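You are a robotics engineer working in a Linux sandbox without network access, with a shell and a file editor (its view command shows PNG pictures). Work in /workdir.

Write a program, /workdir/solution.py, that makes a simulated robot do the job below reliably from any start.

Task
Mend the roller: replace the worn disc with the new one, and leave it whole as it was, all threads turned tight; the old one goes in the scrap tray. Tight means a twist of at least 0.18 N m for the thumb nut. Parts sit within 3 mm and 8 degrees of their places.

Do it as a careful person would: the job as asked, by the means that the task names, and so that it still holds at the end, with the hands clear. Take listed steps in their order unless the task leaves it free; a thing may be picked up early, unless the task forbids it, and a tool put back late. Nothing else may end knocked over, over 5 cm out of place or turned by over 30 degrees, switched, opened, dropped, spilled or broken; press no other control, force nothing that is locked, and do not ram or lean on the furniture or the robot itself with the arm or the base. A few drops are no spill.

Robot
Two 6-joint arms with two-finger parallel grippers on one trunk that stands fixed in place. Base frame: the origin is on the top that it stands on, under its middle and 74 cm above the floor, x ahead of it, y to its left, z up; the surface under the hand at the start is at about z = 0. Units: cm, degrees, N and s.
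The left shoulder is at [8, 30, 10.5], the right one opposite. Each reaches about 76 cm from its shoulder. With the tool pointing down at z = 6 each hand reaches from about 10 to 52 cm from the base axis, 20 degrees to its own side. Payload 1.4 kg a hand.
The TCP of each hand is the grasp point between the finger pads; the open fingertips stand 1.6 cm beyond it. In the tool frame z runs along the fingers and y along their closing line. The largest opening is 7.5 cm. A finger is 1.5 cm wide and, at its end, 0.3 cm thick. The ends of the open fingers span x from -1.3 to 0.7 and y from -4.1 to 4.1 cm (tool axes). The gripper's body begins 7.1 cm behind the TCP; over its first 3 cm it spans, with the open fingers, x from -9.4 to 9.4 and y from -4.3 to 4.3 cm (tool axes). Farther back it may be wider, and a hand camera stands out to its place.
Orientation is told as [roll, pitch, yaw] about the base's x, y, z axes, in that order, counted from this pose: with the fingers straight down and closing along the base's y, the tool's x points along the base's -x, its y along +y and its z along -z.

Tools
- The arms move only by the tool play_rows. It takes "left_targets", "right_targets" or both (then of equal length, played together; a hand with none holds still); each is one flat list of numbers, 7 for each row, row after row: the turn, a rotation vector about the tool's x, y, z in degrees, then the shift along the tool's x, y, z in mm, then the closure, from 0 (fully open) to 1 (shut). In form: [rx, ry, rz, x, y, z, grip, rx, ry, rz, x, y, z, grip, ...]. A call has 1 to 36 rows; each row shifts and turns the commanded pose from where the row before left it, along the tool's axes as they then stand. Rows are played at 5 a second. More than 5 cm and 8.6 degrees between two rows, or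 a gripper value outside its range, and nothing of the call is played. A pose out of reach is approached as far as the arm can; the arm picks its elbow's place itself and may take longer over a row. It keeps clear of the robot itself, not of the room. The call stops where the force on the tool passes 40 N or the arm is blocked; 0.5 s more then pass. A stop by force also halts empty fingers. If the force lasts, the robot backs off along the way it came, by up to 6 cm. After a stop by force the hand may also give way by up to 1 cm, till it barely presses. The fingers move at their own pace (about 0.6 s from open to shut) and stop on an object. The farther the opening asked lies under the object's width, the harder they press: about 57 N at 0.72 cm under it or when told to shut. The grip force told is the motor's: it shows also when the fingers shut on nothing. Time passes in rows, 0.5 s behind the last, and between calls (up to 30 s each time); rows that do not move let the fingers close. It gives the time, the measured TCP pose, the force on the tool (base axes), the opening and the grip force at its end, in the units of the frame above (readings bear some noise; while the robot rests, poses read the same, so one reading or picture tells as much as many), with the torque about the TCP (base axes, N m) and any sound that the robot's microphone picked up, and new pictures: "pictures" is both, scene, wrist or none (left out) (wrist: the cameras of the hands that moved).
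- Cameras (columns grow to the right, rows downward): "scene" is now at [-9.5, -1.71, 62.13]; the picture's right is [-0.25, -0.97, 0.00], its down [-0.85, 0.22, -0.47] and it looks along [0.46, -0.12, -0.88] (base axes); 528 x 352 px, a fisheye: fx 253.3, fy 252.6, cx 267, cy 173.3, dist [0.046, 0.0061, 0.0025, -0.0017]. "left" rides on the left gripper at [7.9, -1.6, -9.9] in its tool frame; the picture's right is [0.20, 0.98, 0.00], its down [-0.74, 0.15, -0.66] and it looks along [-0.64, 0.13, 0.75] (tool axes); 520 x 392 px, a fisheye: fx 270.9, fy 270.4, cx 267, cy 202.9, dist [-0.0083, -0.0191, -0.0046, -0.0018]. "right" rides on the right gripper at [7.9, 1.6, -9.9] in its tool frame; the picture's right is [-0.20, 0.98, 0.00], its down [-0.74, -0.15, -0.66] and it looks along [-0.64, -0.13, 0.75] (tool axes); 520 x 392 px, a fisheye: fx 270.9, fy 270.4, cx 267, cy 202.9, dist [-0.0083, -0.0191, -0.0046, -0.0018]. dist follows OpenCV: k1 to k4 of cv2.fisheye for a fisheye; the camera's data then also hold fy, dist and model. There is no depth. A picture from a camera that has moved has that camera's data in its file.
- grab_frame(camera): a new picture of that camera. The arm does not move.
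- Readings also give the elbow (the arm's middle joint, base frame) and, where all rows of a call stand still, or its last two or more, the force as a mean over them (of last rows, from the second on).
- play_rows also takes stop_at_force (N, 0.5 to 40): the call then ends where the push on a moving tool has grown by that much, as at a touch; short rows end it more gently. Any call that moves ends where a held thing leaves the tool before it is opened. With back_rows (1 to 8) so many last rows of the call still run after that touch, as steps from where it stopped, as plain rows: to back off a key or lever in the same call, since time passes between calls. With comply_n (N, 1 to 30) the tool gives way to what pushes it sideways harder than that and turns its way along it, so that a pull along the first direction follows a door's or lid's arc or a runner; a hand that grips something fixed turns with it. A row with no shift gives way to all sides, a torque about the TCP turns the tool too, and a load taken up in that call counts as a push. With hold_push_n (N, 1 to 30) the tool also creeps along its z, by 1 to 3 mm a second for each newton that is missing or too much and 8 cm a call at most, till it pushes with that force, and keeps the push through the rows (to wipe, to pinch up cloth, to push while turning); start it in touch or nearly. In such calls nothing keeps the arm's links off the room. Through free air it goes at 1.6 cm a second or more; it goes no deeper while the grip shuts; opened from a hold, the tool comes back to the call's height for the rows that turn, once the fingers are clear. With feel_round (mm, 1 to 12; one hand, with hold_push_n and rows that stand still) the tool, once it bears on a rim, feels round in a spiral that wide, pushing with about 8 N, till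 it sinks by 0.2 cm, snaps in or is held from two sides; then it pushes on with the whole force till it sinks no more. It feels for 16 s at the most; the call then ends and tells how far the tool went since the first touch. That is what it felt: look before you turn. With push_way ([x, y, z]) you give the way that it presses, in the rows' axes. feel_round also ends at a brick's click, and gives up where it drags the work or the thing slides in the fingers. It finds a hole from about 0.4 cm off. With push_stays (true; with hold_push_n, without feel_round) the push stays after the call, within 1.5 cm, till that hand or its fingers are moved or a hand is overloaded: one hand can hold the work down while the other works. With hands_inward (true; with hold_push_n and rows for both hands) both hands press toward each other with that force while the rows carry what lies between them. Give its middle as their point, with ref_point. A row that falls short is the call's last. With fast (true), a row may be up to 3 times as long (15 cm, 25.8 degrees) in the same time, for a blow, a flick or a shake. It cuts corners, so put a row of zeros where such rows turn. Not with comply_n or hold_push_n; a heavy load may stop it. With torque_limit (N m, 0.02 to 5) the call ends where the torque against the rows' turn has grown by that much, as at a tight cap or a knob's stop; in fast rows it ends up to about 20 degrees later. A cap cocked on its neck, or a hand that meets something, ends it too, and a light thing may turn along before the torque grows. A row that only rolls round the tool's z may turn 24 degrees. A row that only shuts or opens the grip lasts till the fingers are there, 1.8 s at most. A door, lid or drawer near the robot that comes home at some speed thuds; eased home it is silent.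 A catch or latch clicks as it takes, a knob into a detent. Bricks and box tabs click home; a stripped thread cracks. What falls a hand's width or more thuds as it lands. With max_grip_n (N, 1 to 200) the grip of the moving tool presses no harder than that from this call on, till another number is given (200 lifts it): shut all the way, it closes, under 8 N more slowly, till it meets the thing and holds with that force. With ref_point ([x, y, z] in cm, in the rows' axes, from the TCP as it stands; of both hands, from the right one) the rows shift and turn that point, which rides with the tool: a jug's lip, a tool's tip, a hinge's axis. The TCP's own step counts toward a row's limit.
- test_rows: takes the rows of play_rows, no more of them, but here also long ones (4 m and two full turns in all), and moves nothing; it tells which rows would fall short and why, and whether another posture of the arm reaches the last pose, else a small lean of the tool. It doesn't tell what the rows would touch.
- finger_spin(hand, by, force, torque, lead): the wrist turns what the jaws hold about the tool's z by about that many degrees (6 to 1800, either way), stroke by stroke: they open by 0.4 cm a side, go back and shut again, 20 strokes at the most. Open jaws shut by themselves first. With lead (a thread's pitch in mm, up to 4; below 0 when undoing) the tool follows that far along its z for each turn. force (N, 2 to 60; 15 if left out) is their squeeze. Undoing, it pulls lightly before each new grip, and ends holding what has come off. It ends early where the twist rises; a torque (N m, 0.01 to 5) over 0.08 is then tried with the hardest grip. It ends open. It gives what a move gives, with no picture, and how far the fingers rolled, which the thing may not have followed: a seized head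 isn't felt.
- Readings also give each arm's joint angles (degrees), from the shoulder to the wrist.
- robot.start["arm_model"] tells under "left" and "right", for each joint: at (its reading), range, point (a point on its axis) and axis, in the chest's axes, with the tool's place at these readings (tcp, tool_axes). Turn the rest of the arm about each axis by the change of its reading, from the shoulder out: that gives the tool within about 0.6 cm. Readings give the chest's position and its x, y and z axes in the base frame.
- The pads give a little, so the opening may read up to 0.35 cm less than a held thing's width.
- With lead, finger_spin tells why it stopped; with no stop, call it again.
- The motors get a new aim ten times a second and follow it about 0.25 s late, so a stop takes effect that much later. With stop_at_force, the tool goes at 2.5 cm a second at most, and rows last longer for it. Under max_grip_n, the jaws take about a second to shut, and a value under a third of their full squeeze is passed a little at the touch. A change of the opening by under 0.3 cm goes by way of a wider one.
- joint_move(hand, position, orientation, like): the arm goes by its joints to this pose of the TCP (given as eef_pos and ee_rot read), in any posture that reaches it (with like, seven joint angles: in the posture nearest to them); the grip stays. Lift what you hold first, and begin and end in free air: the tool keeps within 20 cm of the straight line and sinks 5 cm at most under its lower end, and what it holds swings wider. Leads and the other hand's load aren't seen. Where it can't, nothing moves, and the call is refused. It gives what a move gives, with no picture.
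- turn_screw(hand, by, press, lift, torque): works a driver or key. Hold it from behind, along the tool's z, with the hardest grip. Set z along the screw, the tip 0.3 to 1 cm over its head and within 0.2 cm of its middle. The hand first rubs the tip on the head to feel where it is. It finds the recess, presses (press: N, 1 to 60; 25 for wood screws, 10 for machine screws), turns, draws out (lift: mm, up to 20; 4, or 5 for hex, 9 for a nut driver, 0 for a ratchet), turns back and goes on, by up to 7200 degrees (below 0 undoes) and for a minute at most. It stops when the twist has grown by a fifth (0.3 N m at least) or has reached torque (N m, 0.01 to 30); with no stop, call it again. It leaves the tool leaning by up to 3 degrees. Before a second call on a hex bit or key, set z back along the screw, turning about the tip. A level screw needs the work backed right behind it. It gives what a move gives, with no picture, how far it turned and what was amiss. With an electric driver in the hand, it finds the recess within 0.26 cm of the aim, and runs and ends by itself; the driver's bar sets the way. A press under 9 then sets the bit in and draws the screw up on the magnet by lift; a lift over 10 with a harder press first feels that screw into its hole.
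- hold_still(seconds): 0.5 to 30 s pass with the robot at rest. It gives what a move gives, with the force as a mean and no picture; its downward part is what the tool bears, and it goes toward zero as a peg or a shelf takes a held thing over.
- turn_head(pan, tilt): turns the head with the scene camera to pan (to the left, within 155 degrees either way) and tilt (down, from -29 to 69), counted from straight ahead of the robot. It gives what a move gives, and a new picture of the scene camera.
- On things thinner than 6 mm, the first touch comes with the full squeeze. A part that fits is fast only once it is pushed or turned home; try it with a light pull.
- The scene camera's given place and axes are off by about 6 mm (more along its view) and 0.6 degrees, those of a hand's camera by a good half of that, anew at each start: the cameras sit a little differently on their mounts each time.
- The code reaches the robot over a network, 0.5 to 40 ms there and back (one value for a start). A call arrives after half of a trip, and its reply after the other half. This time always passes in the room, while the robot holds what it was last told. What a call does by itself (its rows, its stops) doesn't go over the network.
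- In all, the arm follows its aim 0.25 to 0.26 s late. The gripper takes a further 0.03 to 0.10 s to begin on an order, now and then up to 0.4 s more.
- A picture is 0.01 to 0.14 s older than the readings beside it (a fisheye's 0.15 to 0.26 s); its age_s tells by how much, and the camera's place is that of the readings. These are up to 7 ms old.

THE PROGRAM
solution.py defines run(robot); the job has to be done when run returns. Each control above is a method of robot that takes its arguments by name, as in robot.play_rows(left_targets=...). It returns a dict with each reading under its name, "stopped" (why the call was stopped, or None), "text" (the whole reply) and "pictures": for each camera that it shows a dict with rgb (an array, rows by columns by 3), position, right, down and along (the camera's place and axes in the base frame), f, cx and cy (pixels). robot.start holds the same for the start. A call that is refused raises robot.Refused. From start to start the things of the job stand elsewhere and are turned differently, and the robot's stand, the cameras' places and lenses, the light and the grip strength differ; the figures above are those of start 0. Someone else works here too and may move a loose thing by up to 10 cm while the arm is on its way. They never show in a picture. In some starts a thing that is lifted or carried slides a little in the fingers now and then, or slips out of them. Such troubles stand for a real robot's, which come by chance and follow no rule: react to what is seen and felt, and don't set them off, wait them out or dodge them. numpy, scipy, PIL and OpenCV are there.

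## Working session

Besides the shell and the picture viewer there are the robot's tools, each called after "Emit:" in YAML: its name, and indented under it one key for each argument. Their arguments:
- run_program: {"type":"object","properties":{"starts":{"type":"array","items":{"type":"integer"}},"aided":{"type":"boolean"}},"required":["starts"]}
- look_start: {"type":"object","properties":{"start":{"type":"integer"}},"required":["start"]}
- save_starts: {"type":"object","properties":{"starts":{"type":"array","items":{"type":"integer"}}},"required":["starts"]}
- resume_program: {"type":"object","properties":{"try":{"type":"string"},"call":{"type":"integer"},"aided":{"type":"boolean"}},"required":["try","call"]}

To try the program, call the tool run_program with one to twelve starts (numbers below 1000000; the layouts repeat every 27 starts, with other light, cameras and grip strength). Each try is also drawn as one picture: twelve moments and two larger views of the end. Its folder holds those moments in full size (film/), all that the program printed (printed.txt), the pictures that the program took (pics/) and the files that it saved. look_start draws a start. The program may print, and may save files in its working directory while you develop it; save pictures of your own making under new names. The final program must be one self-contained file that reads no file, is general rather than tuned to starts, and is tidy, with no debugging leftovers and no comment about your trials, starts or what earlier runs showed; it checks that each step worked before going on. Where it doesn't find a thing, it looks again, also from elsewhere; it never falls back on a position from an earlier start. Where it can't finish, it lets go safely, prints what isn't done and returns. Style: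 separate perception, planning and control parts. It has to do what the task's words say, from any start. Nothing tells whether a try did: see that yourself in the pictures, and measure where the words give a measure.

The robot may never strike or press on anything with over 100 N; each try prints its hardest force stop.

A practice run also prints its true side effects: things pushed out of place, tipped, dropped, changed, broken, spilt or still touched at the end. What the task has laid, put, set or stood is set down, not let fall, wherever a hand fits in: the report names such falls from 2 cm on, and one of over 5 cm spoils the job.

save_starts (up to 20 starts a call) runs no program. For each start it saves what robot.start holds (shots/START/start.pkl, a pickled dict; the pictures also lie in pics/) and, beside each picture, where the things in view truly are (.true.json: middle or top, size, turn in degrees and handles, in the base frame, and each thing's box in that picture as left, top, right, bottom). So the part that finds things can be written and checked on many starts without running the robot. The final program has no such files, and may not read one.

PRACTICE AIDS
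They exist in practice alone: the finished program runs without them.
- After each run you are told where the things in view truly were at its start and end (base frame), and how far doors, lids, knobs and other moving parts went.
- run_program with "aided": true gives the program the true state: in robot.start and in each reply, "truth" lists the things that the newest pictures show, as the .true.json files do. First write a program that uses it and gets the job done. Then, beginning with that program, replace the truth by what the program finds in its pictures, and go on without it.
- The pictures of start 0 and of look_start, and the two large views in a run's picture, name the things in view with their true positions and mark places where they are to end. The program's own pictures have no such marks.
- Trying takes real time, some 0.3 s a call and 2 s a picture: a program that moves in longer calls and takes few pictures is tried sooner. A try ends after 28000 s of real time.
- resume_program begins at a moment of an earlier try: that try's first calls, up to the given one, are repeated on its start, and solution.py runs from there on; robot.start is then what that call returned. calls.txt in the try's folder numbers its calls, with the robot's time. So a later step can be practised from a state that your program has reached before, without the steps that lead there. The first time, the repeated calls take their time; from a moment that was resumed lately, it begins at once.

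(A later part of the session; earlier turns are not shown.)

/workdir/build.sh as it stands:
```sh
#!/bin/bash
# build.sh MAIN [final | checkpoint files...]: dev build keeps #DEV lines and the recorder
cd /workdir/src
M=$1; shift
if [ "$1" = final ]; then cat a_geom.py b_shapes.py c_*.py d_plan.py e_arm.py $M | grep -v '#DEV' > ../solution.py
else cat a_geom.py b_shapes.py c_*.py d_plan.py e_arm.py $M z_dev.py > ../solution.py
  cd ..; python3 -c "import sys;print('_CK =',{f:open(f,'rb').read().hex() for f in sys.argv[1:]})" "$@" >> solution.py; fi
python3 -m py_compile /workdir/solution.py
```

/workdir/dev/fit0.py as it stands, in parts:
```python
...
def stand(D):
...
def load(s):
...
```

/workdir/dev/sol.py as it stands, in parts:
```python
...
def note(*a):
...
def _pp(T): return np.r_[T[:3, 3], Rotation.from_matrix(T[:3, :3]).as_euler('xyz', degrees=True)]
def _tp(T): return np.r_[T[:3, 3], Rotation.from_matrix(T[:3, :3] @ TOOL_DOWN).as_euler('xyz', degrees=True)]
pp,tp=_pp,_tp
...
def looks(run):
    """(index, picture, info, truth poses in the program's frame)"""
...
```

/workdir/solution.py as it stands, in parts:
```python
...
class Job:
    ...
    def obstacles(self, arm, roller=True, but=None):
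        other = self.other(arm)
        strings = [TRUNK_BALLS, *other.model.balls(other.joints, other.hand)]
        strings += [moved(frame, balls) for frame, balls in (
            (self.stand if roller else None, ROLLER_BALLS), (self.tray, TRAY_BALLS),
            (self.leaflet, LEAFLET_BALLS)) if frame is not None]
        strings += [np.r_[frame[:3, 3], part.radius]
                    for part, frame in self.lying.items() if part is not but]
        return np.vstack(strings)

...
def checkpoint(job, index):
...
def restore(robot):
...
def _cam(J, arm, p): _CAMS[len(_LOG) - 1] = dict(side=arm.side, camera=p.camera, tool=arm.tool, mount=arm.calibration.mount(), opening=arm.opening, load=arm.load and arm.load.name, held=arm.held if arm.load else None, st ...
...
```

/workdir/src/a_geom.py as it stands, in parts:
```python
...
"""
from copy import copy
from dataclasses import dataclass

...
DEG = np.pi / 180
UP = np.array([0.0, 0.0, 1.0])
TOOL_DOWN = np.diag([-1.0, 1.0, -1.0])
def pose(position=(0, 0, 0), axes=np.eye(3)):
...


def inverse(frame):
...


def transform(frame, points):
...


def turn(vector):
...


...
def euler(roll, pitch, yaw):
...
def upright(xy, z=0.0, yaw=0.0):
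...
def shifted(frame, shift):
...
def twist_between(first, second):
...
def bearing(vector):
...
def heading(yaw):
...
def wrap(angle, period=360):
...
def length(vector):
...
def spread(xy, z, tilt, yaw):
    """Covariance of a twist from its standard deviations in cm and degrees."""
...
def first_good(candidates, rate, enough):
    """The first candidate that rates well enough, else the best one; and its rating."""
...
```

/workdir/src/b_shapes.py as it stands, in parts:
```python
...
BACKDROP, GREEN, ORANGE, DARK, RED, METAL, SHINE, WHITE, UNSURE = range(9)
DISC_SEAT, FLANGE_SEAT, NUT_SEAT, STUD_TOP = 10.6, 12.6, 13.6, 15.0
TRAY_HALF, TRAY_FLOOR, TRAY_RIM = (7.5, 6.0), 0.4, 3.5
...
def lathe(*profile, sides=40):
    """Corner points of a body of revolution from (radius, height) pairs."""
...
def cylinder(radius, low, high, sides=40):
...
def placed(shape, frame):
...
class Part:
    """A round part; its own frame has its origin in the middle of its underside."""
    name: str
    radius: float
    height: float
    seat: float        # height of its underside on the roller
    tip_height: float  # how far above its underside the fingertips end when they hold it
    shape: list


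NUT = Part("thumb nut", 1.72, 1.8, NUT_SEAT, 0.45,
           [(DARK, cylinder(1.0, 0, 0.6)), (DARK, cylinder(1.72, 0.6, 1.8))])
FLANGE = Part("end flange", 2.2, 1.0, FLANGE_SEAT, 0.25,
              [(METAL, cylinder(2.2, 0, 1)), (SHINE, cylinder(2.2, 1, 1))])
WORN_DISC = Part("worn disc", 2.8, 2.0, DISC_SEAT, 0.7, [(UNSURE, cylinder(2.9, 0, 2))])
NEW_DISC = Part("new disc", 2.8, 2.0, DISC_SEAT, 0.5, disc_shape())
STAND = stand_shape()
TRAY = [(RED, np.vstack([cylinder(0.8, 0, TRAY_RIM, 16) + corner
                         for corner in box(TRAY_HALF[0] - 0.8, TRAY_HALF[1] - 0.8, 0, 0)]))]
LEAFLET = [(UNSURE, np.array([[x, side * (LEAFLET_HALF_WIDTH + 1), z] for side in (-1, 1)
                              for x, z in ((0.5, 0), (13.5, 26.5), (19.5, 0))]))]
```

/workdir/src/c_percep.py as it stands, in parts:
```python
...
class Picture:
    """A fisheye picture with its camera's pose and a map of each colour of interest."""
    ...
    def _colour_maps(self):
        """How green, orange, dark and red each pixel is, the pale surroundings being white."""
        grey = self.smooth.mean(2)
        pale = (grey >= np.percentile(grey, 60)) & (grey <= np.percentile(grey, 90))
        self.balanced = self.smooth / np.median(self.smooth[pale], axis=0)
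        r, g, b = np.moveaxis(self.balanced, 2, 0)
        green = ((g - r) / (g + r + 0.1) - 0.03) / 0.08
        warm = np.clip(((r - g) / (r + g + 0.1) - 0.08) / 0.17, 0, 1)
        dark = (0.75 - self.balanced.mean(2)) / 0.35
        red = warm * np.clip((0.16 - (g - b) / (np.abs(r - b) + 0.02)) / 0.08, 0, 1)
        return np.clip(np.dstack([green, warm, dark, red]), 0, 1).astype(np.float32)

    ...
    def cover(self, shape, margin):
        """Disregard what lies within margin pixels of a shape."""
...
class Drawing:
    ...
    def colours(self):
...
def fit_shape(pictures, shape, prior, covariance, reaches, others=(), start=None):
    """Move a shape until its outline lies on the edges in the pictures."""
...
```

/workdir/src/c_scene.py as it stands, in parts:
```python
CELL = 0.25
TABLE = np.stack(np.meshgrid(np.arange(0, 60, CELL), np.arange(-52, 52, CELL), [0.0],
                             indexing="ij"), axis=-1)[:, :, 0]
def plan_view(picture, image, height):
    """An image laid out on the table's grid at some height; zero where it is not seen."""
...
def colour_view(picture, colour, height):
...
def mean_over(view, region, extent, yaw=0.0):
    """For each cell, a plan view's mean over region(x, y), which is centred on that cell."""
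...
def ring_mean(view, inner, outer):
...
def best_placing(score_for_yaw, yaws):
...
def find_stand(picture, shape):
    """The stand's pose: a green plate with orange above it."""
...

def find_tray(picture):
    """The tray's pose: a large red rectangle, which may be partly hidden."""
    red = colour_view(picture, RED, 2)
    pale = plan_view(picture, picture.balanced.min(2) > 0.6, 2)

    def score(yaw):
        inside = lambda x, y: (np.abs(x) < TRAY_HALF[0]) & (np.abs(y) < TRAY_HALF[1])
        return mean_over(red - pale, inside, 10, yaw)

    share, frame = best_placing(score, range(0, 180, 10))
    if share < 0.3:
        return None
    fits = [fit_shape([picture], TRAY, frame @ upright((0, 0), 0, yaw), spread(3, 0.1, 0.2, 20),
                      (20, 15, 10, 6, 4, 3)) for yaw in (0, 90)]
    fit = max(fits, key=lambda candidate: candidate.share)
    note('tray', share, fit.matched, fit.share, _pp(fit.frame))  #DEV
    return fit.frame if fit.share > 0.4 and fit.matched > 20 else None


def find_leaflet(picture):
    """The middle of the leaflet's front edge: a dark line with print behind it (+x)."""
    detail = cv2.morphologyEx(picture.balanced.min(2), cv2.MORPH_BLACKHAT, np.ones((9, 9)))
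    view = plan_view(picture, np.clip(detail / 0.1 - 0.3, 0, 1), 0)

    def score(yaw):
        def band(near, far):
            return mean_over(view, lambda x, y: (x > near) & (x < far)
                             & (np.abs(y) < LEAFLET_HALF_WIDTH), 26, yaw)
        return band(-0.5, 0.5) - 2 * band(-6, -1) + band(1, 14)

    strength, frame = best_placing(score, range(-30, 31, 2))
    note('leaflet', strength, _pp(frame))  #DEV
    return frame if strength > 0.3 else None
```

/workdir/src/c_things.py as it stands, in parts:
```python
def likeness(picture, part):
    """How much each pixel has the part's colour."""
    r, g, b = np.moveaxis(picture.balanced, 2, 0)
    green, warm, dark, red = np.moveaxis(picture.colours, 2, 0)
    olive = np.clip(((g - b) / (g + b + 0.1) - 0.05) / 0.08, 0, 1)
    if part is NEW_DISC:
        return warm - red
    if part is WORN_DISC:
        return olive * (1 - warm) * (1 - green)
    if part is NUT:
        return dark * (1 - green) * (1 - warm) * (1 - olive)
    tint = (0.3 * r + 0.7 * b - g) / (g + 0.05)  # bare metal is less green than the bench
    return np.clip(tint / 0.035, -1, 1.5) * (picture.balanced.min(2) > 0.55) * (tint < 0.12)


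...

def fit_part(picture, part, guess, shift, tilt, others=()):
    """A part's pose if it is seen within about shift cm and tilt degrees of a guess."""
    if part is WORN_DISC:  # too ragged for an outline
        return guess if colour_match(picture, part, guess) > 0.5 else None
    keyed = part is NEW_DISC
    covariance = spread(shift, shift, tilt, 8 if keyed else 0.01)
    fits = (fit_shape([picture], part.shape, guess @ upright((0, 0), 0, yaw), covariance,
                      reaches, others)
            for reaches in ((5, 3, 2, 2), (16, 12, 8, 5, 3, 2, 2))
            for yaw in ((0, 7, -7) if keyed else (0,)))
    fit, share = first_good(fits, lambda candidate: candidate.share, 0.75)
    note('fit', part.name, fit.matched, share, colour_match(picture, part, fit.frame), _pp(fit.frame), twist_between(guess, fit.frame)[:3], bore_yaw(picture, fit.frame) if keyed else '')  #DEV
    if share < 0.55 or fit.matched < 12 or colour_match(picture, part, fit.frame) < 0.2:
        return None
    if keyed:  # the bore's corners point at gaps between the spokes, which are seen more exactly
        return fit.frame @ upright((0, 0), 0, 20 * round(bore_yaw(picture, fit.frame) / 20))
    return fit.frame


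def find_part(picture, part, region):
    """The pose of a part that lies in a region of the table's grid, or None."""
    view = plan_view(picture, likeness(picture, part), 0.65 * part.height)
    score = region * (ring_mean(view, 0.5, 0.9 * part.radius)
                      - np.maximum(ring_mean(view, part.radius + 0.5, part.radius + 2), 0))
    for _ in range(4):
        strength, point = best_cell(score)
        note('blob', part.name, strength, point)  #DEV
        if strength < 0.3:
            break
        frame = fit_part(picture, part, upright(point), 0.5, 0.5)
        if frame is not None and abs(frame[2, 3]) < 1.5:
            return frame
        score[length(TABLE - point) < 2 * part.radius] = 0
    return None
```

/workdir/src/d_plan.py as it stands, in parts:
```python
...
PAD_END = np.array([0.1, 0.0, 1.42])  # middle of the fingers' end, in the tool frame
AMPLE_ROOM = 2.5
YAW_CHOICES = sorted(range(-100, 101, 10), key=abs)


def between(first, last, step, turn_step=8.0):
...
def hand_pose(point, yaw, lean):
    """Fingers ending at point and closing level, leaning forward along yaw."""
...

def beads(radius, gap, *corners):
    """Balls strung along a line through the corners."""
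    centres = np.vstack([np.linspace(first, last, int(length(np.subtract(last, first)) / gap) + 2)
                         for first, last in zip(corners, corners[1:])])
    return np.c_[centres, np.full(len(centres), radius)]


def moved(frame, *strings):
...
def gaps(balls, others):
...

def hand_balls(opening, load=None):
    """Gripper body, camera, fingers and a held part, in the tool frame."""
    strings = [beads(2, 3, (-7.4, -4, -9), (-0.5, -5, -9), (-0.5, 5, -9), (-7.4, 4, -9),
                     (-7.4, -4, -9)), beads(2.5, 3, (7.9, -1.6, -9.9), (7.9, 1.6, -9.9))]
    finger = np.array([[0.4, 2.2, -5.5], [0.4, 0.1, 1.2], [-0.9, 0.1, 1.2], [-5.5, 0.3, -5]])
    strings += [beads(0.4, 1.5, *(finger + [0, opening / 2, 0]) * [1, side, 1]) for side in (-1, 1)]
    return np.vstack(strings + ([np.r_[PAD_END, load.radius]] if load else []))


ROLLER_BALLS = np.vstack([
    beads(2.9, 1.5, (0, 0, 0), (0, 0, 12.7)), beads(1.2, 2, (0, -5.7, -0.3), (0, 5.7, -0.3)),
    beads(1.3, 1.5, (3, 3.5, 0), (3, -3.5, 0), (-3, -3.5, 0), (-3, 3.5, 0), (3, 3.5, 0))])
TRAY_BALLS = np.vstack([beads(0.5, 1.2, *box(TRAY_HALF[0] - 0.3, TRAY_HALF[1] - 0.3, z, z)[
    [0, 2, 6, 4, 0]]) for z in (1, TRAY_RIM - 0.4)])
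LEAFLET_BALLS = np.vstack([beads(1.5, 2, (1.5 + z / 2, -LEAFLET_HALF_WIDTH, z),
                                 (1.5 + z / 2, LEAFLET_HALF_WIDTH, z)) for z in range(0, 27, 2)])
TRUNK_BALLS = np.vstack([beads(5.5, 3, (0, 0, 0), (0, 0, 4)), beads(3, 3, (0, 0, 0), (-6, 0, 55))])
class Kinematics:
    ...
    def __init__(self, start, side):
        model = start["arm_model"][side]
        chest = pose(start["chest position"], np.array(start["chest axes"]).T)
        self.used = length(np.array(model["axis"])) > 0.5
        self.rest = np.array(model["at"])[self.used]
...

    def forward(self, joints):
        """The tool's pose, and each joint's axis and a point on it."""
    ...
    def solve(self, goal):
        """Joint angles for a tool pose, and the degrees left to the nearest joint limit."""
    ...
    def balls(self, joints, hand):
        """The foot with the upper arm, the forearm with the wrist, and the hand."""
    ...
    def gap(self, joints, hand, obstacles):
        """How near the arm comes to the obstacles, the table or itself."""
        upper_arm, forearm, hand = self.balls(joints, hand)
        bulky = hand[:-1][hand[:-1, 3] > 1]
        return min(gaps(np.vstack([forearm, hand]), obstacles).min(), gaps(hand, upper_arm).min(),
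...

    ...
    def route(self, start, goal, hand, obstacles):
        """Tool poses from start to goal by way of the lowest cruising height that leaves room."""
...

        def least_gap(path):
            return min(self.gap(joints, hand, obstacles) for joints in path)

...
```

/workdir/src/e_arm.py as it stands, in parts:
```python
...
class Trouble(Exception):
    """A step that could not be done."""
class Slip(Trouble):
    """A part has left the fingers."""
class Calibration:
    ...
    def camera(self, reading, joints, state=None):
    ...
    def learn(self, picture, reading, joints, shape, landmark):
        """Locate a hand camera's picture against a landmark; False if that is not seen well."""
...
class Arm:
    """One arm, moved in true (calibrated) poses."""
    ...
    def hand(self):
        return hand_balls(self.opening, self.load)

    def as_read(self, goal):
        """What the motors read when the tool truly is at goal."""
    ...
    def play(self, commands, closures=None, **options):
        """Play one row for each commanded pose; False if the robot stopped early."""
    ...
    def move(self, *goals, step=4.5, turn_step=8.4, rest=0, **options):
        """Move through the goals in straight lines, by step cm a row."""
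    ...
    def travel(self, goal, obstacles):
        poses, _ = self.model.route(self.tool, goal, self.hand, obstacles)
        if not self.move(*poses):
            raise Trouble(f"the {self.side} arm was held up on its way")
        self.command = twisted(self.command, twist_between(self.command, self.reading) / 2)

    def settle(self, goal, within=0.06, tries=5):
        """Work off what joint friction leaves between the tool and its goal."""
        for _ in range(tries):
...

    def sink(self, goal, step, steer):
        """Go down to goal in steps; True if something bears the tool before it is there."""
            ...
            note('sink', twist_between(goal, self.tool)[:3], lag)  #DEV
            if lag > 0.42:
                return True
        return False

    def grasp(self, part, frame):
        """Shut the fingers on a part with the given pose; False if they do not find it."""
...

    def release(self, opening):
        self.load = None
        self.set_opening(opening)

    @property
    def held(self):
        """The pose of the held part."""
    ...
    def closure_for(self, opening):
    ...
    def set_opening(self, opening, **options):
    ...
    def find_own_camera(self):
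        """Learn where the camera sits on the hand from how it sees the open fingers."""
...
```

```bash
cd /workdir; python3 - <<'E'
import re
s=open('src/c_percep.py').read()
s=s.replace('''        dark = (0.75 - self.balanced.mean(2)) / 0.35
''','''        dark = 1.6 * np.log(0.78 / (self.balanced.mean(2) + 0.03))
''').replace("np.clip(np.dstack([green, warm, dark, red]), 0, 1)","np.clip(np.dstack([green, warm, dark, red]), 0, [1, 1, 3, 1])")
open('src/c_percep.py','w').write(s)

s=open('src/c_scene.py').read()
s=s.replace("np.arange(0, 60, CELL)","np.arange(-10, 60, CELL)")
i,j=s.index('def find_tray'),s.index('def find_leaflet')
s=s[:i]+'''def fit_tray(picture, *guesses):
    fits = [fit_shape([picture], TRAY, guess, spread(2, 0.2, 0.3, 15), (20, 15, 10, 6, 4, 3))
            for guess in guesses]
    fit = max(fits, key=lambda candidate: candidate.share)
    note('tray', fit.matched, fit.share, _pp(fit.frame))  #DEV
    return fit.frame if fit.share > 0.4 and fit.matched > 20 else None


def find_tray(picture):
    """The tray's pose: a large red rectangle, which may be partly hidden."""
    view = colour_view(picture, RED, 2) - plan_view(picture, picture.balanced.min(2) > 0.6, 2)

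    def score(yaw):
        return mean_over(view, lambda x, y: (abs(x) < TRAY_HALF[0]) & (abs(y) < TRAY_HALF[1]),
                         10, yaw)

    share, frame = best_placing(score, range(0, 180, 10))
    return fit_tray(picture, frame, frame @ upright((0, 0), 0, 90)) if share > 0.3 else None


def clutter_view(picture):
    """The cells of the table's grid that are seen not to be bare."""
    return plan_view(picture, picture.colours.max(2) > 0.9, 0) > 0.5


'''+s[j:]
open('src/c_scene.py','w').write(s)

s=open('src/c_things.py').read()
s=s.replace("np.moveaxis(picture.colours, 2, 0)","np.moveaxis(picture.colours.clip(0, 1), 2, 0)")
s=s.replace('''def fit_part(picture, part, guess, shift, tilt, others=()):
    """A part's pose if it is seen within about shift cm and tilt degrees of a guess."""''','''def fit_part(picture, part, guess, leeway, others=()):
    """A part's pose if it is seen near a guess; leeway is (sideways, up, tilt in degrees)."""''')
s=s.replace("spread(shift, shift, tilt, 8","spread(*leeway, 8").replace("upright(point), 0.5, 0.5)","upright(point), (0.6, 0.4, 0.5))")
open('src/c_things.py','w').write(s)

s=open('src/d_plan.py').read()
s=s.replace('''def beads(''','''def carrying(in_hand, point, yaw):
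    """The tool pose, heading along yaw, that stands a held part upright at point."""
    tool = inverse(in_hand)
    return upright(point, point[2], yaw + 90 - bearing(tool[:3, 1])) @ tool


def beads(''')
s=s.replace('''def hand_balls(opening, load=None):
    """Gripper body, camera, fingers and a held part, in the tool frame."""''','''def part_balls(part):
    half = part.height / 2
    return beads(half, 9, *lathe((part.radius - 0.8 * half, half), sides=12), UP * half)


def hand_balls(opening):
    """Gripper body, camera and fingers, in the tool frame."""''')
s=s.replace("    return np.vstack(strings + ([np.r_[PAD_END, load.radius]] if load else []))","    return np.vstack(strings)")
s=s.replace("beads(2.9, 1.5, (0, 0, 0), (0, 0, 12.7)), beads(1.2","beads(2.9, 1.5, (0, 0, 0), (0, 0, 8.5)), beads(0.6, 0.6, (0, 0, 11), (0, 0, STUD_TOP - 0.5)),\n    beads(1.2")
s=s.replace('''        model = start["arm_model"][side]
''','''        self.side, model = side, start["arm_model"][side]
''')
s=s.replace("bulky = hand[:-1][hand[:-1, 3] > 1]","bulky = hand[hand[:, 3] > 1.5]")
i=s.index("        def least_gap(path):")
s=s[:i]+'''        def spare_room(path):
            """Room is asked for the more, the farther the path is from its ends."""
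            room = np.array([self.gap(joints, hand, obstacles) for joints in path])
            growth = 0.6 * np.arange(len(path)) - 0.3
            asked = np.minimum(room[0] + growth, room[-1] + growth[::-1]).clip(max=AMPLE_ROOM)
            return (room - asked).min()

        path, spare = first_good(map(way, (0, 12, 16, 20, 23, 26, 30)), spare_room, 0)
        note('route', len(path), spare)  #DEV
        return [self.forward(joints)[0] for joints in path[1:-1]] + [goal]

    def rest_pose(self):
        """Swung out to the side, clear of the bench and of the head's view."""
        yaw = 35 * np.sign(self.foot[1])
        return hand_pose(self.foot + 23 * heading(yaw) + 14 * UP, yaw, 10)

    def lookout_poses(self):
        """Poses from which the hand camera overlooks the table."""
        for reach, swing in ((17, 10), (17, -30), (17, -70), (30, -70), (26, -25)):
            yaw = swing * np.sign(self.foot[1])
            yield hand_pose(self.foot + reach * heading(yaw) + 19 * UP, yaw, 15)


class Bench:
    """What is known to be where, and the hand poses that follow from it."""

    def __init__(self):
        self.stand = self.tray = self.leaflet = None
        self.mounted = {part: part.seat for part in (WORN_DISC, FLANGE, NUT)}  # heights
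        self.lying = {}         # poses of the parts on the table or in the tray
        self.resting_arms = {}  # their balls
        self.clutter = np.zeros(TABLE.shape[:2], bool)

    def on_axis(self, height=0.0):
        return self.stand[:3, 3] + UP * height

    def on_shaft(self, height):
        return shifted(self.stand, UP * height)

    def roller_shape(self, but=None):
        """The roller as it is now, in the stand's frame."""
        shape, top = list(STAND), DISC_SEAT
        for part, height in self.mounted.items():
            if part is not but:  # a disc has play on the shaft, so its spokes are no landmark
                shape += placed(vague(part) if part is NEW_DISC else part.shape, pose(UP * height))
                top = max(top, height + part.height)
        return shape + [(UNSURE, cylinder(0.8, top, STUD_TOP + 0.5))]

    def in_tray(self, point):
        return (np.abs(transform(inverse(self.tray), point)[:2]) < np.subtract(TRAY_HALF, 2)).all()

    def obstacles(self, model, but=None, roller=True):
        strings = [TRUNK_BALLS]
        strings += [balls for side, balls in self.resting_arms.items() if side != model.side]
        things = [(self.tray, TRAY_BALLS), (self.leaflet, LEAFLET_BALLS)]
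        things += [(frame, part_balls(part)) for part, frame in self.lying.items()
                   if part is not but]
        if roller and self.stand is not None:
            things += [(self.stand, ROLLER_BALLS)]
            things += [(self.on_shaft(z), part_balls(part)) for part, z in self.mounted.items()]
        return np.vstack(strings + [moved(*thing) for thing in things if thing[0] is not None])

    def lean_at_roller(self, model, part):
        """The least lean that lets the hand turn as far as a part needs, and the room then."""
        height, swing = (STUD_TOP + 1, STROKE / 2) if part is NUT else (STUD_TOP + 2.2, 32)
        facing, obstacles = model.facing(self.on_axis()), self.obstacles(model, roller=False)
        return first_good(range(15, 41, 5), lambda lean: model.room(
            [hand_pose(self.on_axis(height), facing + yaw, lean) for yaw in (-swing, swing)],
            hand_balls(part.opening), obstacles), 1.5)[0]

    def side_view(self, model):
        """A pose, well clear of the roller, from which the hand camera sees it."""
        facing, obstacles = model.facing(self.on_axis()), self.obstacles(model)
        views = (hand_pose(self.on_axis(13) - back * heading(facing + yaw), facing + yaw, 25)
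                 for yaw in YAW_CHOICES for back in (14, 12))
        return first_good(views, lambda view: model.room([view], hand_balls(7.5), obstacles),
                          AMPLE_ROOM)[0]

    def top_view(self, model, swing=0):
        yaw = model.facing(self.on_axis()) + swing
        return hand_pose(self.on_axis(STUD_TOP + 2.5) - 2 * heading(yaw), yaw,
                         self.lean_at_roller(model, NEW_DISC) + 3)

    def grip_on(self, part, frame, yaw, lean):
        """The tool pose that grips a part; each finger meets a disc between two spokes."""
        if part in (NEW_DISC, WORN_DISC):
            yaw -= wrap(yaw - bearing(frame[:3, 0]) - 10, 20)
        return hand_pose(frame[:3, 3] + part.tip_height * UP, yaw, lean)

    def plan_pick(self, models, part):
        """Arm, yaw and lean for a lying part, if possible with a lean that suits the roller."""
        frame = self.lying[part]
        models = sorted(models, key=lambda m: length(frame[:3, 3] + self.on_axis() - 2 * m.foot))
        leans = [(model, self.lean_at_roller(model, part)) for model in models]
        obstacles = {model: self.obstacles(model, but=part) for model in models}

        def ways(leans):
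            return ((model, model.facing(frame[:3, 3]) + yaw, lean)
                    for model, lean in leans for yaw in YAW_CHOICES)

        def room(way):
            grip = self.grip_on(part, frame, *way[1:])
            return way[0].room([grip, shifted(grip, HOVER * UP)], hand_balls(part.opening),
                               obstacles[way[0]])

        best = first_good(ways(leans), room, 2)
        if best[1] < 0.7:
            others = [(model, lean) for lean in (0, 30, -20) for model in models]
            best = max(best, first_good(ways(others), room, 2), key=lambda found: found[1])
        note('pick', best[0][0].side, best[0][1:], best[1])  #DEV
        return best[0]

    def plan_parking(self, model, part, in_hand):
        """A bare spot near the roller with room all round, and the hand's yaw there."""
        obstacles = self.obstacles(model)
        bare = ring_mean(self.clutter.astype(np.float32), 0, part.radius + 3) < 0.01
        spots = TABLE[::8, ::8][bare[::8, ::8]]
        roomy = gaps(np.c_[spots, np.full(len(spots), part.radius)], obstacles) > 4
        in_view = (spots[:, 0] > model.foot[0] + 4) & (spots[:, 0] < self.stand[0, 3] + 4)
        spots = sorted(spots[roomy & in_view], key=lambda spot: length(spot - self.on_axis()))
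        ways = ((spot, model.facing(spot) + yaw) for spot in spots[:80] for yaw in (0, 30, -30))
        return self._roomiest(model, part, in_hand, ways, 3.5)

    def plan_scrapping(self, model, in_hand):
        """A spot on the tray's floor, and the hand's yaw there."""
        spot = self.tray[:3, 3] + TRAY_FLOOR * UP
        ways = ((spot, model.facing(spot) + yaw) for yaw in YAW_CHOICES)
        return self._roomiest(model, WORN_DISC, in_hand, ways, 1.5)

    def _roomiest(self, model, part, in_hand, ways, enough):
        obstacles, hand = self.obstacles(model), hand_balls(2 * part.radius + 1)
        way, room = first_good(ways, lambda way: model.room(
            [carrying(in_hand, way[0] + lift * UP, way[1]) for lift in (0, HOVER)],
            hand, obstacles), enough)
        note('roomiest', way, room)  #DEV
        return way if room > 0 else None


'''
s=s.replace("AMPLE_ROOM = 2.5\n","AMPLE_ROOM = 2.5\nHOVER = 7.0     # height from which the hand looks before it goes down\nSTROKE = 136.0  # degrees that the nut is turned with one grip\n")
open('src/d_plan.py','w').write(s)

s=open('src/b_shapes.py').read()
s=s.replace('''    shape: list

''','''    shape: list

    @property
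    def opening(self):
        """How wide the fingers are when they pass round it."""
        return min(2 * self.radius + 2, 7.5)


def vague(part):
    """A shape that stands for a part whose outline is not to be relied on."""
    return [(UNSURE, cylinder(part.radius + 0.2, -0.2, part.height + 0.1))]

''',1)
open('src/b_shapes.py','w').write(s)

e=open('src/e_arm.py').read()
e=e.replace('''        return hand_balls(self.opening, self.load)
''','''        load = [moved(self.in_hand, part_balls(self.load))] if self.load else []
        return np.vstack([hand_balls(self.opening)] + load)
''')
e=e.replace('''        poses, _ = self.model.route(self.tool, goal, self.hand, obstacles)
        if not self.move(*poses):
''','''        if not self.move(*self.model.route(self.tool, goal, self.hand, obstacles)):
''')
e=e.replace('''            if lag > 0.42:
                return True
''','''            if lag > (0.3 if self.force[2] > 3 else 0.9):
                return True
''')
e=e.replace('''    def release(self, opening):
        self.load = None
        self.set_opening(opening)
''','''    def release(self):
        """Take the push off the held part, then open the fingers a little."""
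        self.load = None
        self.play([self.reading] * 3, [1.0, 1.0, self.closure_for(self.opening + 1.2)])

    def rise(self, height, step=1.5):
        self.move(shifted(self.tool, height * UP), step=step)
''')
open('src/e_arm.py','w').write(e)
E
cat > src/f_job.py <<'E'
# ======================================================================================
# The job
# ======================================================================================

PITCH = 0.125
THREAD_START = NUT_SEAT + 6 * PITCH  # where the loose nut rests on the stud
HEX_SHOULDER = DISC_SEAT + 1.7       # where a disc rests that is not in line with the shaft
TIGHT = 0.36                         # N m; twice what is asked, as the reading is rough
HEAD_POSES = ((0, 60), (-25, 62), (25, 62))
ATTEMPTS = 6


class Job:
    def __init__(self, robot):
        self.robot, self.bench = robot, Bench()
        self.arms = {side: Arm(robot, side) for side in ("left", "right")}
        self.working = None  # the one arm that is over the bench

    # ---- moving about

    def travel(self, arm, goal):
        if self.working is not arm:
            self.withdraw()
            self.working = arm
        arm.travel(goal, self.bench.obstacles(arm.model))

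    def withdraw(self):
        if self.working:
            self.travel(self.working, self.working.model.rest_pose())
            self.working = None

    def nearest_arm(self, *points):
        return min(self.arms.values(),
                   key=lambda arm: length(np.array(points) - arm.kinematics.foot).max())

    # ---- looking

    def cover_fixtures(self, picture, own_arm=None):
        """Blank out the robot, the roller and the leaflet, whose print shows the same parts."""
        strings, bench = [TRUNK_BALLS], self.bench
        for arm in self.arms.values():
            strings += arm.model.balls(arm.joints, arm.hand)[:1 if arm is own_arm else 3]
        picture.cover([(DARK, cylinder(radius, -radius, radius, 8) + centre)
                       for *centre, radius in np.vstack(strings)], 0)
        for frame, shape in ((bench.stand, bench.roller_shape()), (bench.leaflet, LEAFLET)):
            if frame is not None:
                picture.cover(placed(shape, frame), 2)
        if own_arm and own_arm.load:
            picture.cover(placed(vague(own_arm.load), own_arm.held), 4)
        return picture

    def head_pictures(self):
        self.withdraw()
        for pan, tilt in HEAD_POSES:
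            reply = self.robot.turn_head(pan=pan, tilt=tilt)
            yield self.cover_fixtures(Picture(reply["pictures"]["scene"]))

    def look(self, arm, unsure=None):
        """A hand camera's picture, located against the stand where that is in view."""
        picture, bench = arm.look(), self.bench
        shape = bench.roller_shape(but=unsure)
        if unsure:
            shape += [(UNSURE, cylinder(unsure.radius + 0.2, unsure.seat, STUD_TOP + 1.3))]
        if arm.load:
            shape += placed(vague(arm.load), inverse(bench.stand) @ arm.held)
        picture.located = arm.calibration.learn(picture, arm.reading, arm.joints, shape, bench.stand)
        _cam(bench, arm, picture)  #DEV
        return picture

    def look_at_table(self, arm):
        return self.cover_fixtures(self.look(arm), arm)

    def overviews(self):
        """Pictures of the table from ever other places."""
        yield from self.head_pictures()
        for arm in self.arms.values():
            for lookout in arm.model.lookout_poses():
                if arm.model.room([lookout], arm.hand, self.bench.obstacles(arm.model)) > 1.5:
                    self.travel(arm, lookout)
                    yield self.look_at_table(arm)

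    def survey(self):
        """Draw the arms aside and find the things with the head's camera."""
        bench = self.bench
        for arm in self.arms.values():
            x, y, _ = arm.tool[:3, 3]
            arm.move(pose([min(x, arm.kinematics.foot[0] + 21), y, 14], TOOL_DOWN), step=3)
            arm.travel(arm.model.rest_pose(), TRUNK_BALLS)
            bench.resting_arms[arm.side] = np.vstack(arm.model.balls(arm.joints, arm.hand))
        for picture in self.head_pictures():
            if bench.stand is None:
                bench.stand = find_stand(picture, bench.roller_shape())
            if bench.leaflet is None:
                bench.leaflet = find_leaflet(self.cover_fixtures(picture))
            bench.tray = find_tray(self.cover_fixtures(picture))
            if bench.stand is not None and bench.tray is not None:
                bench.clutter = clutter_view(picture)
                self.note_place(NEW_DISC, find_part(picture, NEW_DISC, True))
                return
        raise Trouble("the roller or the scrap tray was not found")

    def calibrate(self):
        first_needed = self.nearest_arm(self.bench.on_axis())
        for arm in sorted(self.arms.values(), key=lambda arm: arm is first_needed):
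            for lookout in arm.model.lookout_poses():
                self.travel(arm, pose([*lookout[:2, 3], 14], euler(0, 0, arm.model.facing(lookout[:3, 3])) @ TOOL_DOWN))
                if arm.find_own_camera():
                    break
            view = self.bench.side_view(arm.model)
            for lift in (0, 2, 4):
                self.travel(arm, shifted(view, lift * UP))
                if self.look(arm).located:
                    break
            else:
                raise Trouble(f"the {arm.side} hand's camera does not make out the roller")
            for swing in (35, -35, 0):
                self.travel(arm, self.bench.top_view(arm.model, swing))
                self.look(arm)

    def note_place(self, part, frame):
        self.bench.lying.pop(part, None)
        if frame is not None:
            self.bench.lying[part] = frame
        return frame is not None

    def search(self, part):
        for picture in self.overviews():
            if self.note_place(part, find_part(picture, part, True)):
                return
        raise Trouble(f"the {part.name} was not found")

    def sight(self, arm, part):
        """Look for a lying part with the hand camera; how far it is from where it was thought."""
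        picture, expected = self.look_at_table(arm), self.bench.lying[part]
        frame = None if part is WORN_DISC else fit_part(picture, part, expected, (0.4, 0.4, 0.5))
        if frame is None:
            frame = find_part(picture, part, length(TABLE - expected[:3, 3]) < 12)
        return length(frame[:2, 3] - expected[:2, 3]) if self.note_place(part, frame) else np.inf

    def sight_on_shaft(self, arm, part):
        """Note whether a part is on the shaft and how high; True if it is on its seat."""
        bench = self.bench
        bench.mounted.pop(part, None)
        picture = self.look(arm, unsure=part)
        perch = {NUT: [THREAD_START], NEW_DISC: [HEX_SHOULDER]}.get(part, [])
        for height in [part.seat] + perch:
            frame = fit_part(picture, part, bench.on_shaft(height), (0.03, 0.4, 0.5),
                             placed(bench.roller_shape(), bench.stand))
            if frame is not None and length(frame[:2, 3] - bench.stand[:2, 3]) < 0.4:
                seated = abs(frame[2, 3] - part.seat) < 0.25
                bench.mounted[part] = part.seat if seated else frame[2, 3]
                return seated
        return False

    def sight_load(self, arm):
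        """Measure how the held part sits in the fingers; False if it is not made out."""
        picture, roller = self.look(arm), placed(self.bench.roller_shape(), self.bench.stand)
        frame = fit_part(picture, arm.load, arm.held, (0.1, 0.1, 0.5), roller)
        if frame is None or length(frame[:3, 3] - arm.held[:3, 3]) > 0.3:
            frame = fit_part(picture, arm.load, arm.held, (0.5, 0.5, 6), roller)
        if frame is not None:
            arm.in_hand = inverse(arm.tool) @ frame
        note('held', _pp(arm.held), 'off axis', transform(inverse(self.bench.stand), arm.held[:3, 3]))  #DEV
        return frame is not None

    # ---- taking hold

    def take(self, part):
        """Get a part into a hand from wherever it is; the arm that then holds it."""
        bench = self.bench
        if self.working and self.working.load is part:
            return self.working
        if part not in bench.mounted:
            return self.pick_up(part)
        also = [bench.tray[:3, 3]] if part is WORN_DISC else []
        arm = self.nearest_arm(bench.on_axis(), *also)
        self.unscrew(arm) if part is NUT else self.pull_off(arm, part)
        return arm

    def pick_up(self, part):
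        bench = self.bench
        for _ in range(ATTEMPTS):
            if part not in bench.lying:
                self.search(part)
            model, *way = bench.plan_pick([arm.model for arm in self.arms.values()], part)
            arm = self.arms[model.side]
            arm.set_opening(part.opening)
            if self.close_in(arm, part, way) and arm.grasp(part, bench.lying[part]):
                del bench.lying[part]
                arm.rise(HOVER)
                return arm
            arm.set_opening(part.opening)
            arm.rise(max(0, HOVER + 2 - arm.tool[2, 3]))
        raise Trouble(f"the {part.name} could not be picked up")

    def close_in(self, arm, part, way):
        """Bring the fingers round a lying part, looking on the way; False if it was moved."""
        def grip(lift):
            return shifted(self.bench.grip_on(part, self.bench.lying[part], *way), lift * UP)

        self.travel(arm, grip(HOVER))
        for lift, leeway in ((part.height + 1, 2.0), (0.3, 0.8)):
            if self.sight(arm, part) > leeway:
                return False
            arm.move(grip(lift + 2), grip(lift), step=1.5)
        if self.sight(arm, part) > 0.8:
            return False
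        arm.settle(grip(0))
        return True

    def reach_over_shaft(self, arm, part, grip):
        arm.set_opening(part.opening)
        above = STUD_TOP + 1.5 - self.bench.mounted[part]
        self.travel(arm, shifted(grip, above * UP))
        self.look(arm)
        arm.move(shifted(grip, 0.2 * UP), step=1)

    def pull_off(self, arm, part):
        bench = self.bench
        frame = bench.on_shaft(bench.mounted[part])
        grip = bench.grip_on(part, frame, arm.model.facing(bench.on_axis()),
                             bench.lean_at_roller(arm.model, part))
        self.reach_over_shaft(arm, part, grip)
        arm.settle(grip)
        del bench.mounted[part]
        if not arm.grasp(part, frame):
            raise Slip(f"the fingers did not find the {part.name} on the shaft")
        arm.move(shifted(grip, (STUD_TOP + 1.5 - frame[2, 3]) * UP), step=0.5)

    # ---- putting down

    def stand_on(self, arm, spot, yaw):
        """Lower the held part until it stands, and let go."""
        part = arm.load
        goal = carrying(arm.in_hand, spot, yaw)
        arm.move(shifted(goal, 4 * UP), shifted(goal, 0.6 * UP), step=1.5)
        if not arm.sink(shifted(goal, -1.5 * UP), 0.3, steer=False):
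            raise Trouble(f"nothing bears the {part.name} where it was to be set down")
        self.note_place(part, upright(arm.held[:, 3], spot[2], bearing(arm.held[:, 0])))
        arm.release()
        arm.rise(HOVER)

    def park(self, arm):
        bench = self.bench
        for _ in range(ATTEMPTS):
            way = bench.plan_parking(arm.model, arm.load, arm.in_hand)
            if way is None:
                break
            self.travel(arm, shifted(carrying(arm.in_hand, *way), HOVER * UP))
            near = length(TABLE - way[0]) < arm.load.radius + 2
            in_the_way = clutter_view(self.look_at_table(arm)) & near
            note('clutter', in_the_way.sum())  #DEV
            if in_the_way.sum() * CELL ** 2 < 1:
                return self.stand_on(arm, *way)
            bench.clutter |= in_the_way
        raise Trouble(f"there is no room to put down the {arm.load.name}")

    def put_in_tray(self, arm):
        bench = self.bench
        for _ in range(ATTEMPTS):
            way = bench.plan_scrapping(arm.model, arm.in_hand)
            if way is None:
                return self.park(arm)
            self.travel(arm, shifted(carrying(arm.in_hand, *way), HOVER * UP))
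            expected, tray = bench.tray, fit_tray(self.look_at_table(arm), bench.tray)
            if tray is None:
                tray = next((found for found in map(find_tray, self.overviews())
                             if found is not None), None)
            if tray is None:
                break
            bench.tray = tray
            if self.working is arm and length(twist_between(expected, tray) * [1, 1, 0, 0, 0, 7]) < 2:
                return self.stand_on(arm, tray[:3, 3] + TRAY_FLOOR * UP, way[1])
        raise Trouble("the scrap tray was not found again")

    def put_on(self, arm):
        """Slide the held part down the shaft; False if it first needs a better grip."""
        bench, part = self.bench, arm.load
        facing = arm.model.facing(bench.on_axis())

        def at(height, aside=(0, 0, 0), twist=0.0):
            point = bench.on_axis(height) + turn(UP * facing * DEG) @ aside
            frame = carrying(arm.in_hand, point, facing) @ arm.in_hand
            if part is NEW_DISC:
                twist -= wrap(bearing(frame[:, 0]) - bearing(bench.stand[:, 0]) + keyed, 60) - keyed
            return carrying(arm.in_hand, point, facing + twist)

        def in_reach():
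            return arm.model.solve(at(STUD_TOP + 1))[1] > 1

        keyed = 0
        keyed = wrap(bearing(at(0)[:, 1]) - 90 - facing)
        if not in_reach():
            return False
        self.travel(arm, at(STUD_TOP + 1.5))
        for aside in PROBES:
            arm.move(at(STUD_TOP + 1.2))
            if not self.sight_load(arm) or not in_reach():
                return False
            arm.move(at(STUD_TOP + 0.7, aside))
            arm.sink(at(STUD_TOP - 0.4, aside), 0.15, steer=True)
            note('probe', aside, arm.held[2, 3])  #DEV
            if arm.held[2, 3] < STUD_TOP - 0.3:
                break
        else:
            arm.move(at(STUD_TOP + 1.5))
            return False
        seat = THREAD_START if part is NUT else part.seat
        for twist in (6, 12, 35, 0):
            arm.sink(at(seat - 0.5), 0.3, steer=False)
            if arm.held[2, 3] < seat + 0.4:
                break
            pressing = arm.held[2, 3] - 0.4
            arm.move(*[at(pressing, twist=angle) for angle in (twist, -twist, 0)], turn_step=2,
                     torque_limit=0.25)
        return True

    # ---- the nut

    def nut_grip(self, arm):
        """How the nut sits in the fingers when they take it on the stud."""
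        lean = self.bench.lean_at_roller(arm.model, NUT)
        return inverse(hand_pose(NUT.tip_height * UP, 0, lean))

    def swing(self, arm, heights, angles, **options):
        """Turn the hand about the shaft, with the nut's place in it at the given heights."""
        facing = arm.model.facing(self.bench.on_axis())
        count = int(abs(angles[1] - angles[0]) / options.get("turn_step", 8) / 0.9) + 2
        return arm.move(*[carrying(arm.in_hand, self.bench.on_axis(height), facing + angle)
                          for height, angle in zip(np.linspace(*heights, count),
                                                   np.linspace(*angles, count))][1:], **options)

    def regrip_nut(self, arm, height, angle, grip_force, look=False):
        """Open, swing to angle and shut the fingers on the nut again."""
        facing = arm.model.facing(self.bench.on_axis())
        now = wrap(bearing(arm.tool[:, 1]) - 90 - facing)
        self.swing(arm, (height, height), (now, angle), fast=True, turn_step=24)
        if look:
            self.look(arm, unsure=NUT)
            arm.settle(carrying(arm.in_hand, self.bench.on_axis(height), facing + angle))
        arm.set_opening(0, max_grip_n=grip_force)
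        if abs(arm.opening - 2 * NUT.radius) > 0.5:
            raise Slip("the fingers did not find the thumb nut on the stud")

    def let_go_of_nut(self, arm, height):
        facing = arm.model.facing(self.bench.on_axis())
        goal = carrying(arm.in_hand, self.bench.on_axis(height), bearing(arm.tool[:, 1]) - 90)
        arm.load = None
        arm.play([arm.as_read(goal)] * 2, [1.0, arm.closure_for(NUT.opening)], max_grip_n=200)

    def unscrew(self, arm):
        """Undo the nut stroke by stroke, pulling lightly, until it comes away."""
        bench, half = self.bench, STROKE / 2
        height, arm.in_hand = bench.mounted[NUT], self.nut_grip(arm)
        self.reach_over_shaft(arm, NUT, carrying(arm.in_hand, bench.on_axis(height),
                                                 arm.model.facing(bench.on_axis())))
        del bench.mounted[NUT]
        for stroke in range(30):
            self.regrip_nut(arm, height, -half, 200, look=stroke % 8 == 0)
            before = arm.tool
            pace = {"fast": True, "turn_step": 18} if stroke else {}
            self.swing(arm, (height, height + 0.8), (-half, half), **pace)
            note('rise', stroke, arm.tool[2, 3] - before[2, 3])  #DEV
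            if arm.tool[2, 3] - before[2, 3] > 0.2:
                self.swing(arm, (height + 0.8, height + 1.4), (half, half - 4))
            if arm.tool[2, 3] - before[2, 3] > 0.6:
                arm.load, arm.in_hand = NUT, inverse(before) @ bench.on_shaft(height)
                self.swing(arm, (height + 1.4, STUD_TOP + 1.5), (half, 0))
                return
            height = min(height + PITCH * STROKE / 360, THREAD_START + 0.2)
            self.let_go_of_nut(arm, height)
        raise Trouble("the thumb nut does not come off")

    def screw_down(self, arm):
        """Run the nut down with a light grip until it resists, then tighten it."""
        half, height = STROKE / 2, THREAD_START
        self.swing(arm, (height - 0.2,) * 2, (0, half))
        for stroke in range(26):
            pace = {"fast": True, "turn_step": 18} if stroke > 1 else {}
            ran = self.swing(arm, (height - 0.3,) * 2, (half, -half), torque_limit=0.2, **pace)
            turned_by = half - wrap(bearing(arm.tool[:, 1]) - 90
                                    - arm.model.facing(self.bench.on_axis()))
            note('stroke', stroke, ran, turned_by, height, _pp(arm.held))  #DEV
            height = max(height - PITCH * turned_by / 360, NUT.seat)
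            self.let_go_of_nut(arm, height)
            if stroke == 0:
                arm.in_hand = self.nut_grip(arm)
            if not ran and self.tighten(arm, height):
                return True
            self.regrip_nut(arm, height, half, 12, look=stroke % 8 == 0 or stroke < 4)
        self.let_go_of_nut(arm, height)
        return False

    def tighten(self, arm, height):
        """Turn on in small steps with a firm grip; True once the nut takes the full torque."""
        self.regrip_nut(arm, height, 30, 200, look=True)
        tight = 0
        for angle in np.arange(30, -30, -1.5):
            self.swing(arm, (height, height), (angle, angle - 1.5), rest=2)
            note('tighten', angle, arm.torque[2], _tp(arm.tool))  #DEV
            if arm.torque[2] > TIGHT + 0.05:
                tight = True
                break
        self.let_go_of_nut(arm, height)
        return tight

    # ---- the steps

    def persist(self, part, attempt):
        """Repeat an attempt on a part until it has worked, finding the part again after a slip."""
        for _ in range(ATTEMPTS):
            try:
                if attempt(part):
                    return
            except Slip as slip:
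                print(slip)
                arm = self.working
                arm.set_opening(part.opening)
                self.travel(arm, self.bench.top_view(arm.model))
                self.sight_on_shaft(arm, part)
        raise Trouble(f"the {part.name} did not get to its place")

    def set_aside(self, part):
        if part in self.bench.mounted:
            self.park(self.take(part))
        else:
            self.search(part)
        return True

    def scrap(self, part):
        arm = self.take(part)
        self.put_in_tray(arm)
        return self.sight(arm, part) < 3 and self.bench.in_tray(self.bench.lying[part][:3, 3])

    def mount(self, part):
        if part is not NUT and self.bench.mounted.get(part) == part.seat:
            return True
        arm = self.take(part)
        if not self.put_on(arm):
            self.park(arm)
            return False
        fast = self.screw_down(arm) if part is NUT else arm.release() is None
        arm.rise(STUD_TOP + 3.5 - arm.tool[2, 3])
        return self.sight_on_shaft(arm, part) and fast

    def steps(self):
        return [("find the things", self.survey), ("calibrate the arms", self.calibrate)] + [
            (f"{words} the {part.name}", partial(self.persist, part, attempt))
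            for words, part, attempt in (
                ("take off", NUT, self.set_aside), ("take off", FLANGE, self.set_aside),
                ("scrap", WORN_DISC, self.scrap), ("fit", NEW_DISC, self.mount),
                ("fit", FLANGE, self.mount), ("fit and tighten", NUT, self.mount))
        ] + [("move the hands clear", self.withdraw)]

    def give_up(self):
        """Put down what is held, open the fingers and move the hands clear."""
        for arm in self.arms.values():
            with suppress(Trouble, self.robot.Refused):
                if arm.load:
                    self.park(arm)
                if arm is self.working:
                    arm.set_opening(arm.FULL_OPENING)
                    arm.rise(3)
                    self.withdraw()


def run(robot):
    job = Job(robot) if robot.start['time'] == 0 else None  #DEV
    job, first = (job, 0) if job else restore(robot)  #DEV
    steps = job.steps()
    for index, (_, step) in enumerate(steps):
        if index < first: continue  #DEV
        try:
            step()
            checkpoint(job, index + 1)  #DEV
        except (Trouble, robot.Refused) as trouble:
            note('TROUBLE', _tb.format_exc())  #DEV
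            job.give_up()
            print(f"Stopped: {trouble}. Not done:", "; ".join(name for name, _ in steps[index:]))
            return
    print("The roller is mended, its nut is tight, and the worn disc is in the scrap tray.")
    return job  #DEV
E
sed -i 's/^from copy import copy/from contextlib import suppress\nfrom copy import copy/; s/^from dataclasses import dataclass/from dataclasses import dataclass\nfrom functools import partial/' src/a_geom.py
sed -i 's/def settle(self, goal, within=0.06, tries=5)/def settle(self, goal, within=0.1, tries=3)/' src/e_arm.py
sed -i 's/^ATTEMPTS = 6/ATTEMPTS = 6\n# Offsets at which a part is tried on the stud; the camera is least sure along its view (x).\nPROBES = [(x, y, 0) for x, y in ((0, 0), (0.15, 0), (-0.15, 0), (0, 0.15), (0, -0.15), (0.3, 0),\n                                 (-0.3, 0))]/' src/f_job.py
cat > src/x3.py <<'E'


_job = run
def run(robot):
    J=_job(robot)
    if J is None: return
    b=J.bench;A=J.nearest_arm(b.on_axis());A.in_hand=J.nut_grip(A);h=NUT.seat
    note('OVERTIGHTEN')
    J.reach_over_shaft(A,NUT,carrying(A.in_hand,b.on_axis(h),A.model.facing(b.on_axis())))
    J.regrip_nut(A,h,50,200,True)
    for k,a in enumerate(range(50,-30,-4)):
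        J.swing(A,(h,h),(a,a-4),rest=2)
        if k%4==0: J.look(A,NUT)
    J.look(A,NUT);J.let_go_of_nut(A,h)
E
./build.sh "f_job.py x3.py"; python3 -m pyflakes solution.py 2>&1 | head; cd dev; python3 t_part.py | grep nut | cut -c1-90; cat > t_tray.py <<'E'
from sol import *
VERB[0]=1
for r in ('006_start0','006_start13','006_start3','006_start24'):
  for i,p,c,T in looks(r):
    if c['load']=='worn disc' and c['tool'][2,3]<10:
        p.cover(placed(vague(WORN_DISC),T['worn disc']),4);print(pp(T['scrap tray']@upright((0,0),0,-90)))
        for d in (0,1,4,8): fit_tray(p,T['scrap tray']@upright((d*.6,d*.8),0,-90+d*2))
E
python3 t_tray.py
```

```text
python3.13: No module named pyflakes
thumb nut start0 104 held z 16.1 True 51 0.98 [-0.14  0.03  0.12] [0.04 0.01 0.03] -0.0
thumb nut start0 109 held z 6.0 True 47 0.77 [-0.23 -0.06  0.17] [0.05 0.02 0.05] 0.0
thumb nut start0 115 free z -0.0 True 92 0.88 [-0.23 -0.    0.11] [0.03 0.01 0.03] 0.0
thumb nut start0 117 free z -0.0 True 76 0.92 [-0.03  0.   -0.01] [0.04 0.01 0.05] -0.0
thumb nut start13 106 held z 15.9 True 62 1.00 [ 0.06 -0.04  0.03] [0.03 0.01 0.03] -0.0
thumb nut start13 111 held z 6.1 True 71 1.00 [-0.01  0.02 -0.01] [0.03 0.01 0.02] -0.0
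thumb nut start13 118 free z 0.0 True 112 0.94 [-0.03  0.01  0.05] [0.03 0.01 0.02] 0.0
thumb nut start13 120 free z 0.0 True 90 0.98 [0.01 0.02 0.  ] [0.03 0.01 0.04] -0.0
thumb nut start3 106 held z 16.1 True 58 1.00 [-0.01  0.07  0.07] [0.03 0.01 0.03] -0.0
thumb nut start3 111 held z 6.2 True 68 0.99 [-0.1   0.02 -0.02] [0.03 0.01 0.03] -0.0
thumb nut start3 117 free z -0.0 True 100 0.91 [-0.11  0.05  0.05] [0.03 0.01 0.03] -0.0
thumb nut start3 119 free z -0.0 True 84 0.97 [-0.04  0.04 -0.03] [0.03 0.01 0.04] 0.0
thumb nut start24 105 held z 16.2 True 51 1.00 [-0.15  0.    0.16] [0.05 0.02 0.04] -0.0
thumb nut start24 110 held z 6.1 True 59 0.98 [-0.13 -0.02  0.14] [0.05 0.02 0.04] -0.0
thumb nut start24 115 free z -0.0 True 84 0.83 [-0.07 -0.02  0.04] [0.04 0.01 0.03] 0.0
thumb nut start24 117 free z -0.0 True 80 0.98 [-0.04 -0.05 -0.01] [0.04 0.01 0.05] 0.0
[  20.97   25.4     0.     -0.      0.   -111.77]
tray 214 0.87 [  21.13   25.38   -0.2    -0.44   -0.39 -111.37]
tray 205 0.84 [  21.13   25.38   -0.2    -0.43   -0.36 -111.36]
tray 215 0.88 [  21.13   25.38   -0.2    -0.41   -0.4  -111.38]
tray 0 0.00 [ 27.8   29.57   0.    -0.     0.   -95.77]
[ 36.5   19.98   0.     0.     0.   -52.53]
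tray 217 0.89 [ 36.78  20.75  -0.43  -0.11   0.05 -52.21]
tray 217 0.89 [ 36.78  20.75  -0.43  -0.09   0.03 -52.22]
tray 217 0.89 [ 36.78  20.75  -0.43  -0.1    0.04 -52.22]
tray 0 0.00 [ 36.42  27.98   0.     0.     0.   -36.53]
[ 14.92   2.3   -0.     0.    -0.   -85.31]
tray 182 0.76 [ 14.63   2.29  -0.23   0.07  -0.44 -85.37]
tray 187 0.78 [ 14.63   2.29  -0.21  -0.1   -0.29 -85.39]
tray 183 0.77 [ 14.63   2.29  -0.23   0.01  -0.41 -85.39]
tray 0 0.00 [ 19.18   9.07  -0.     0.    -0.   -69.31]
[  26.28   29.87   -0.      0.      0.   -125.54]
tray 223 0.78 [  26.61   29.64   -0.04   -0.23    0.07 -126.08]
tray 224 0.78 [  26.61   29.64   -0.04   -0.22    0.08 -126.08]
tray 61 0.22 [  26.87   29.73    0.06    0.06   -0.13 -122.47]
tray 7 0.03 [ 32.34  31.9   -0.01  -0.     0.   -98.13]
```

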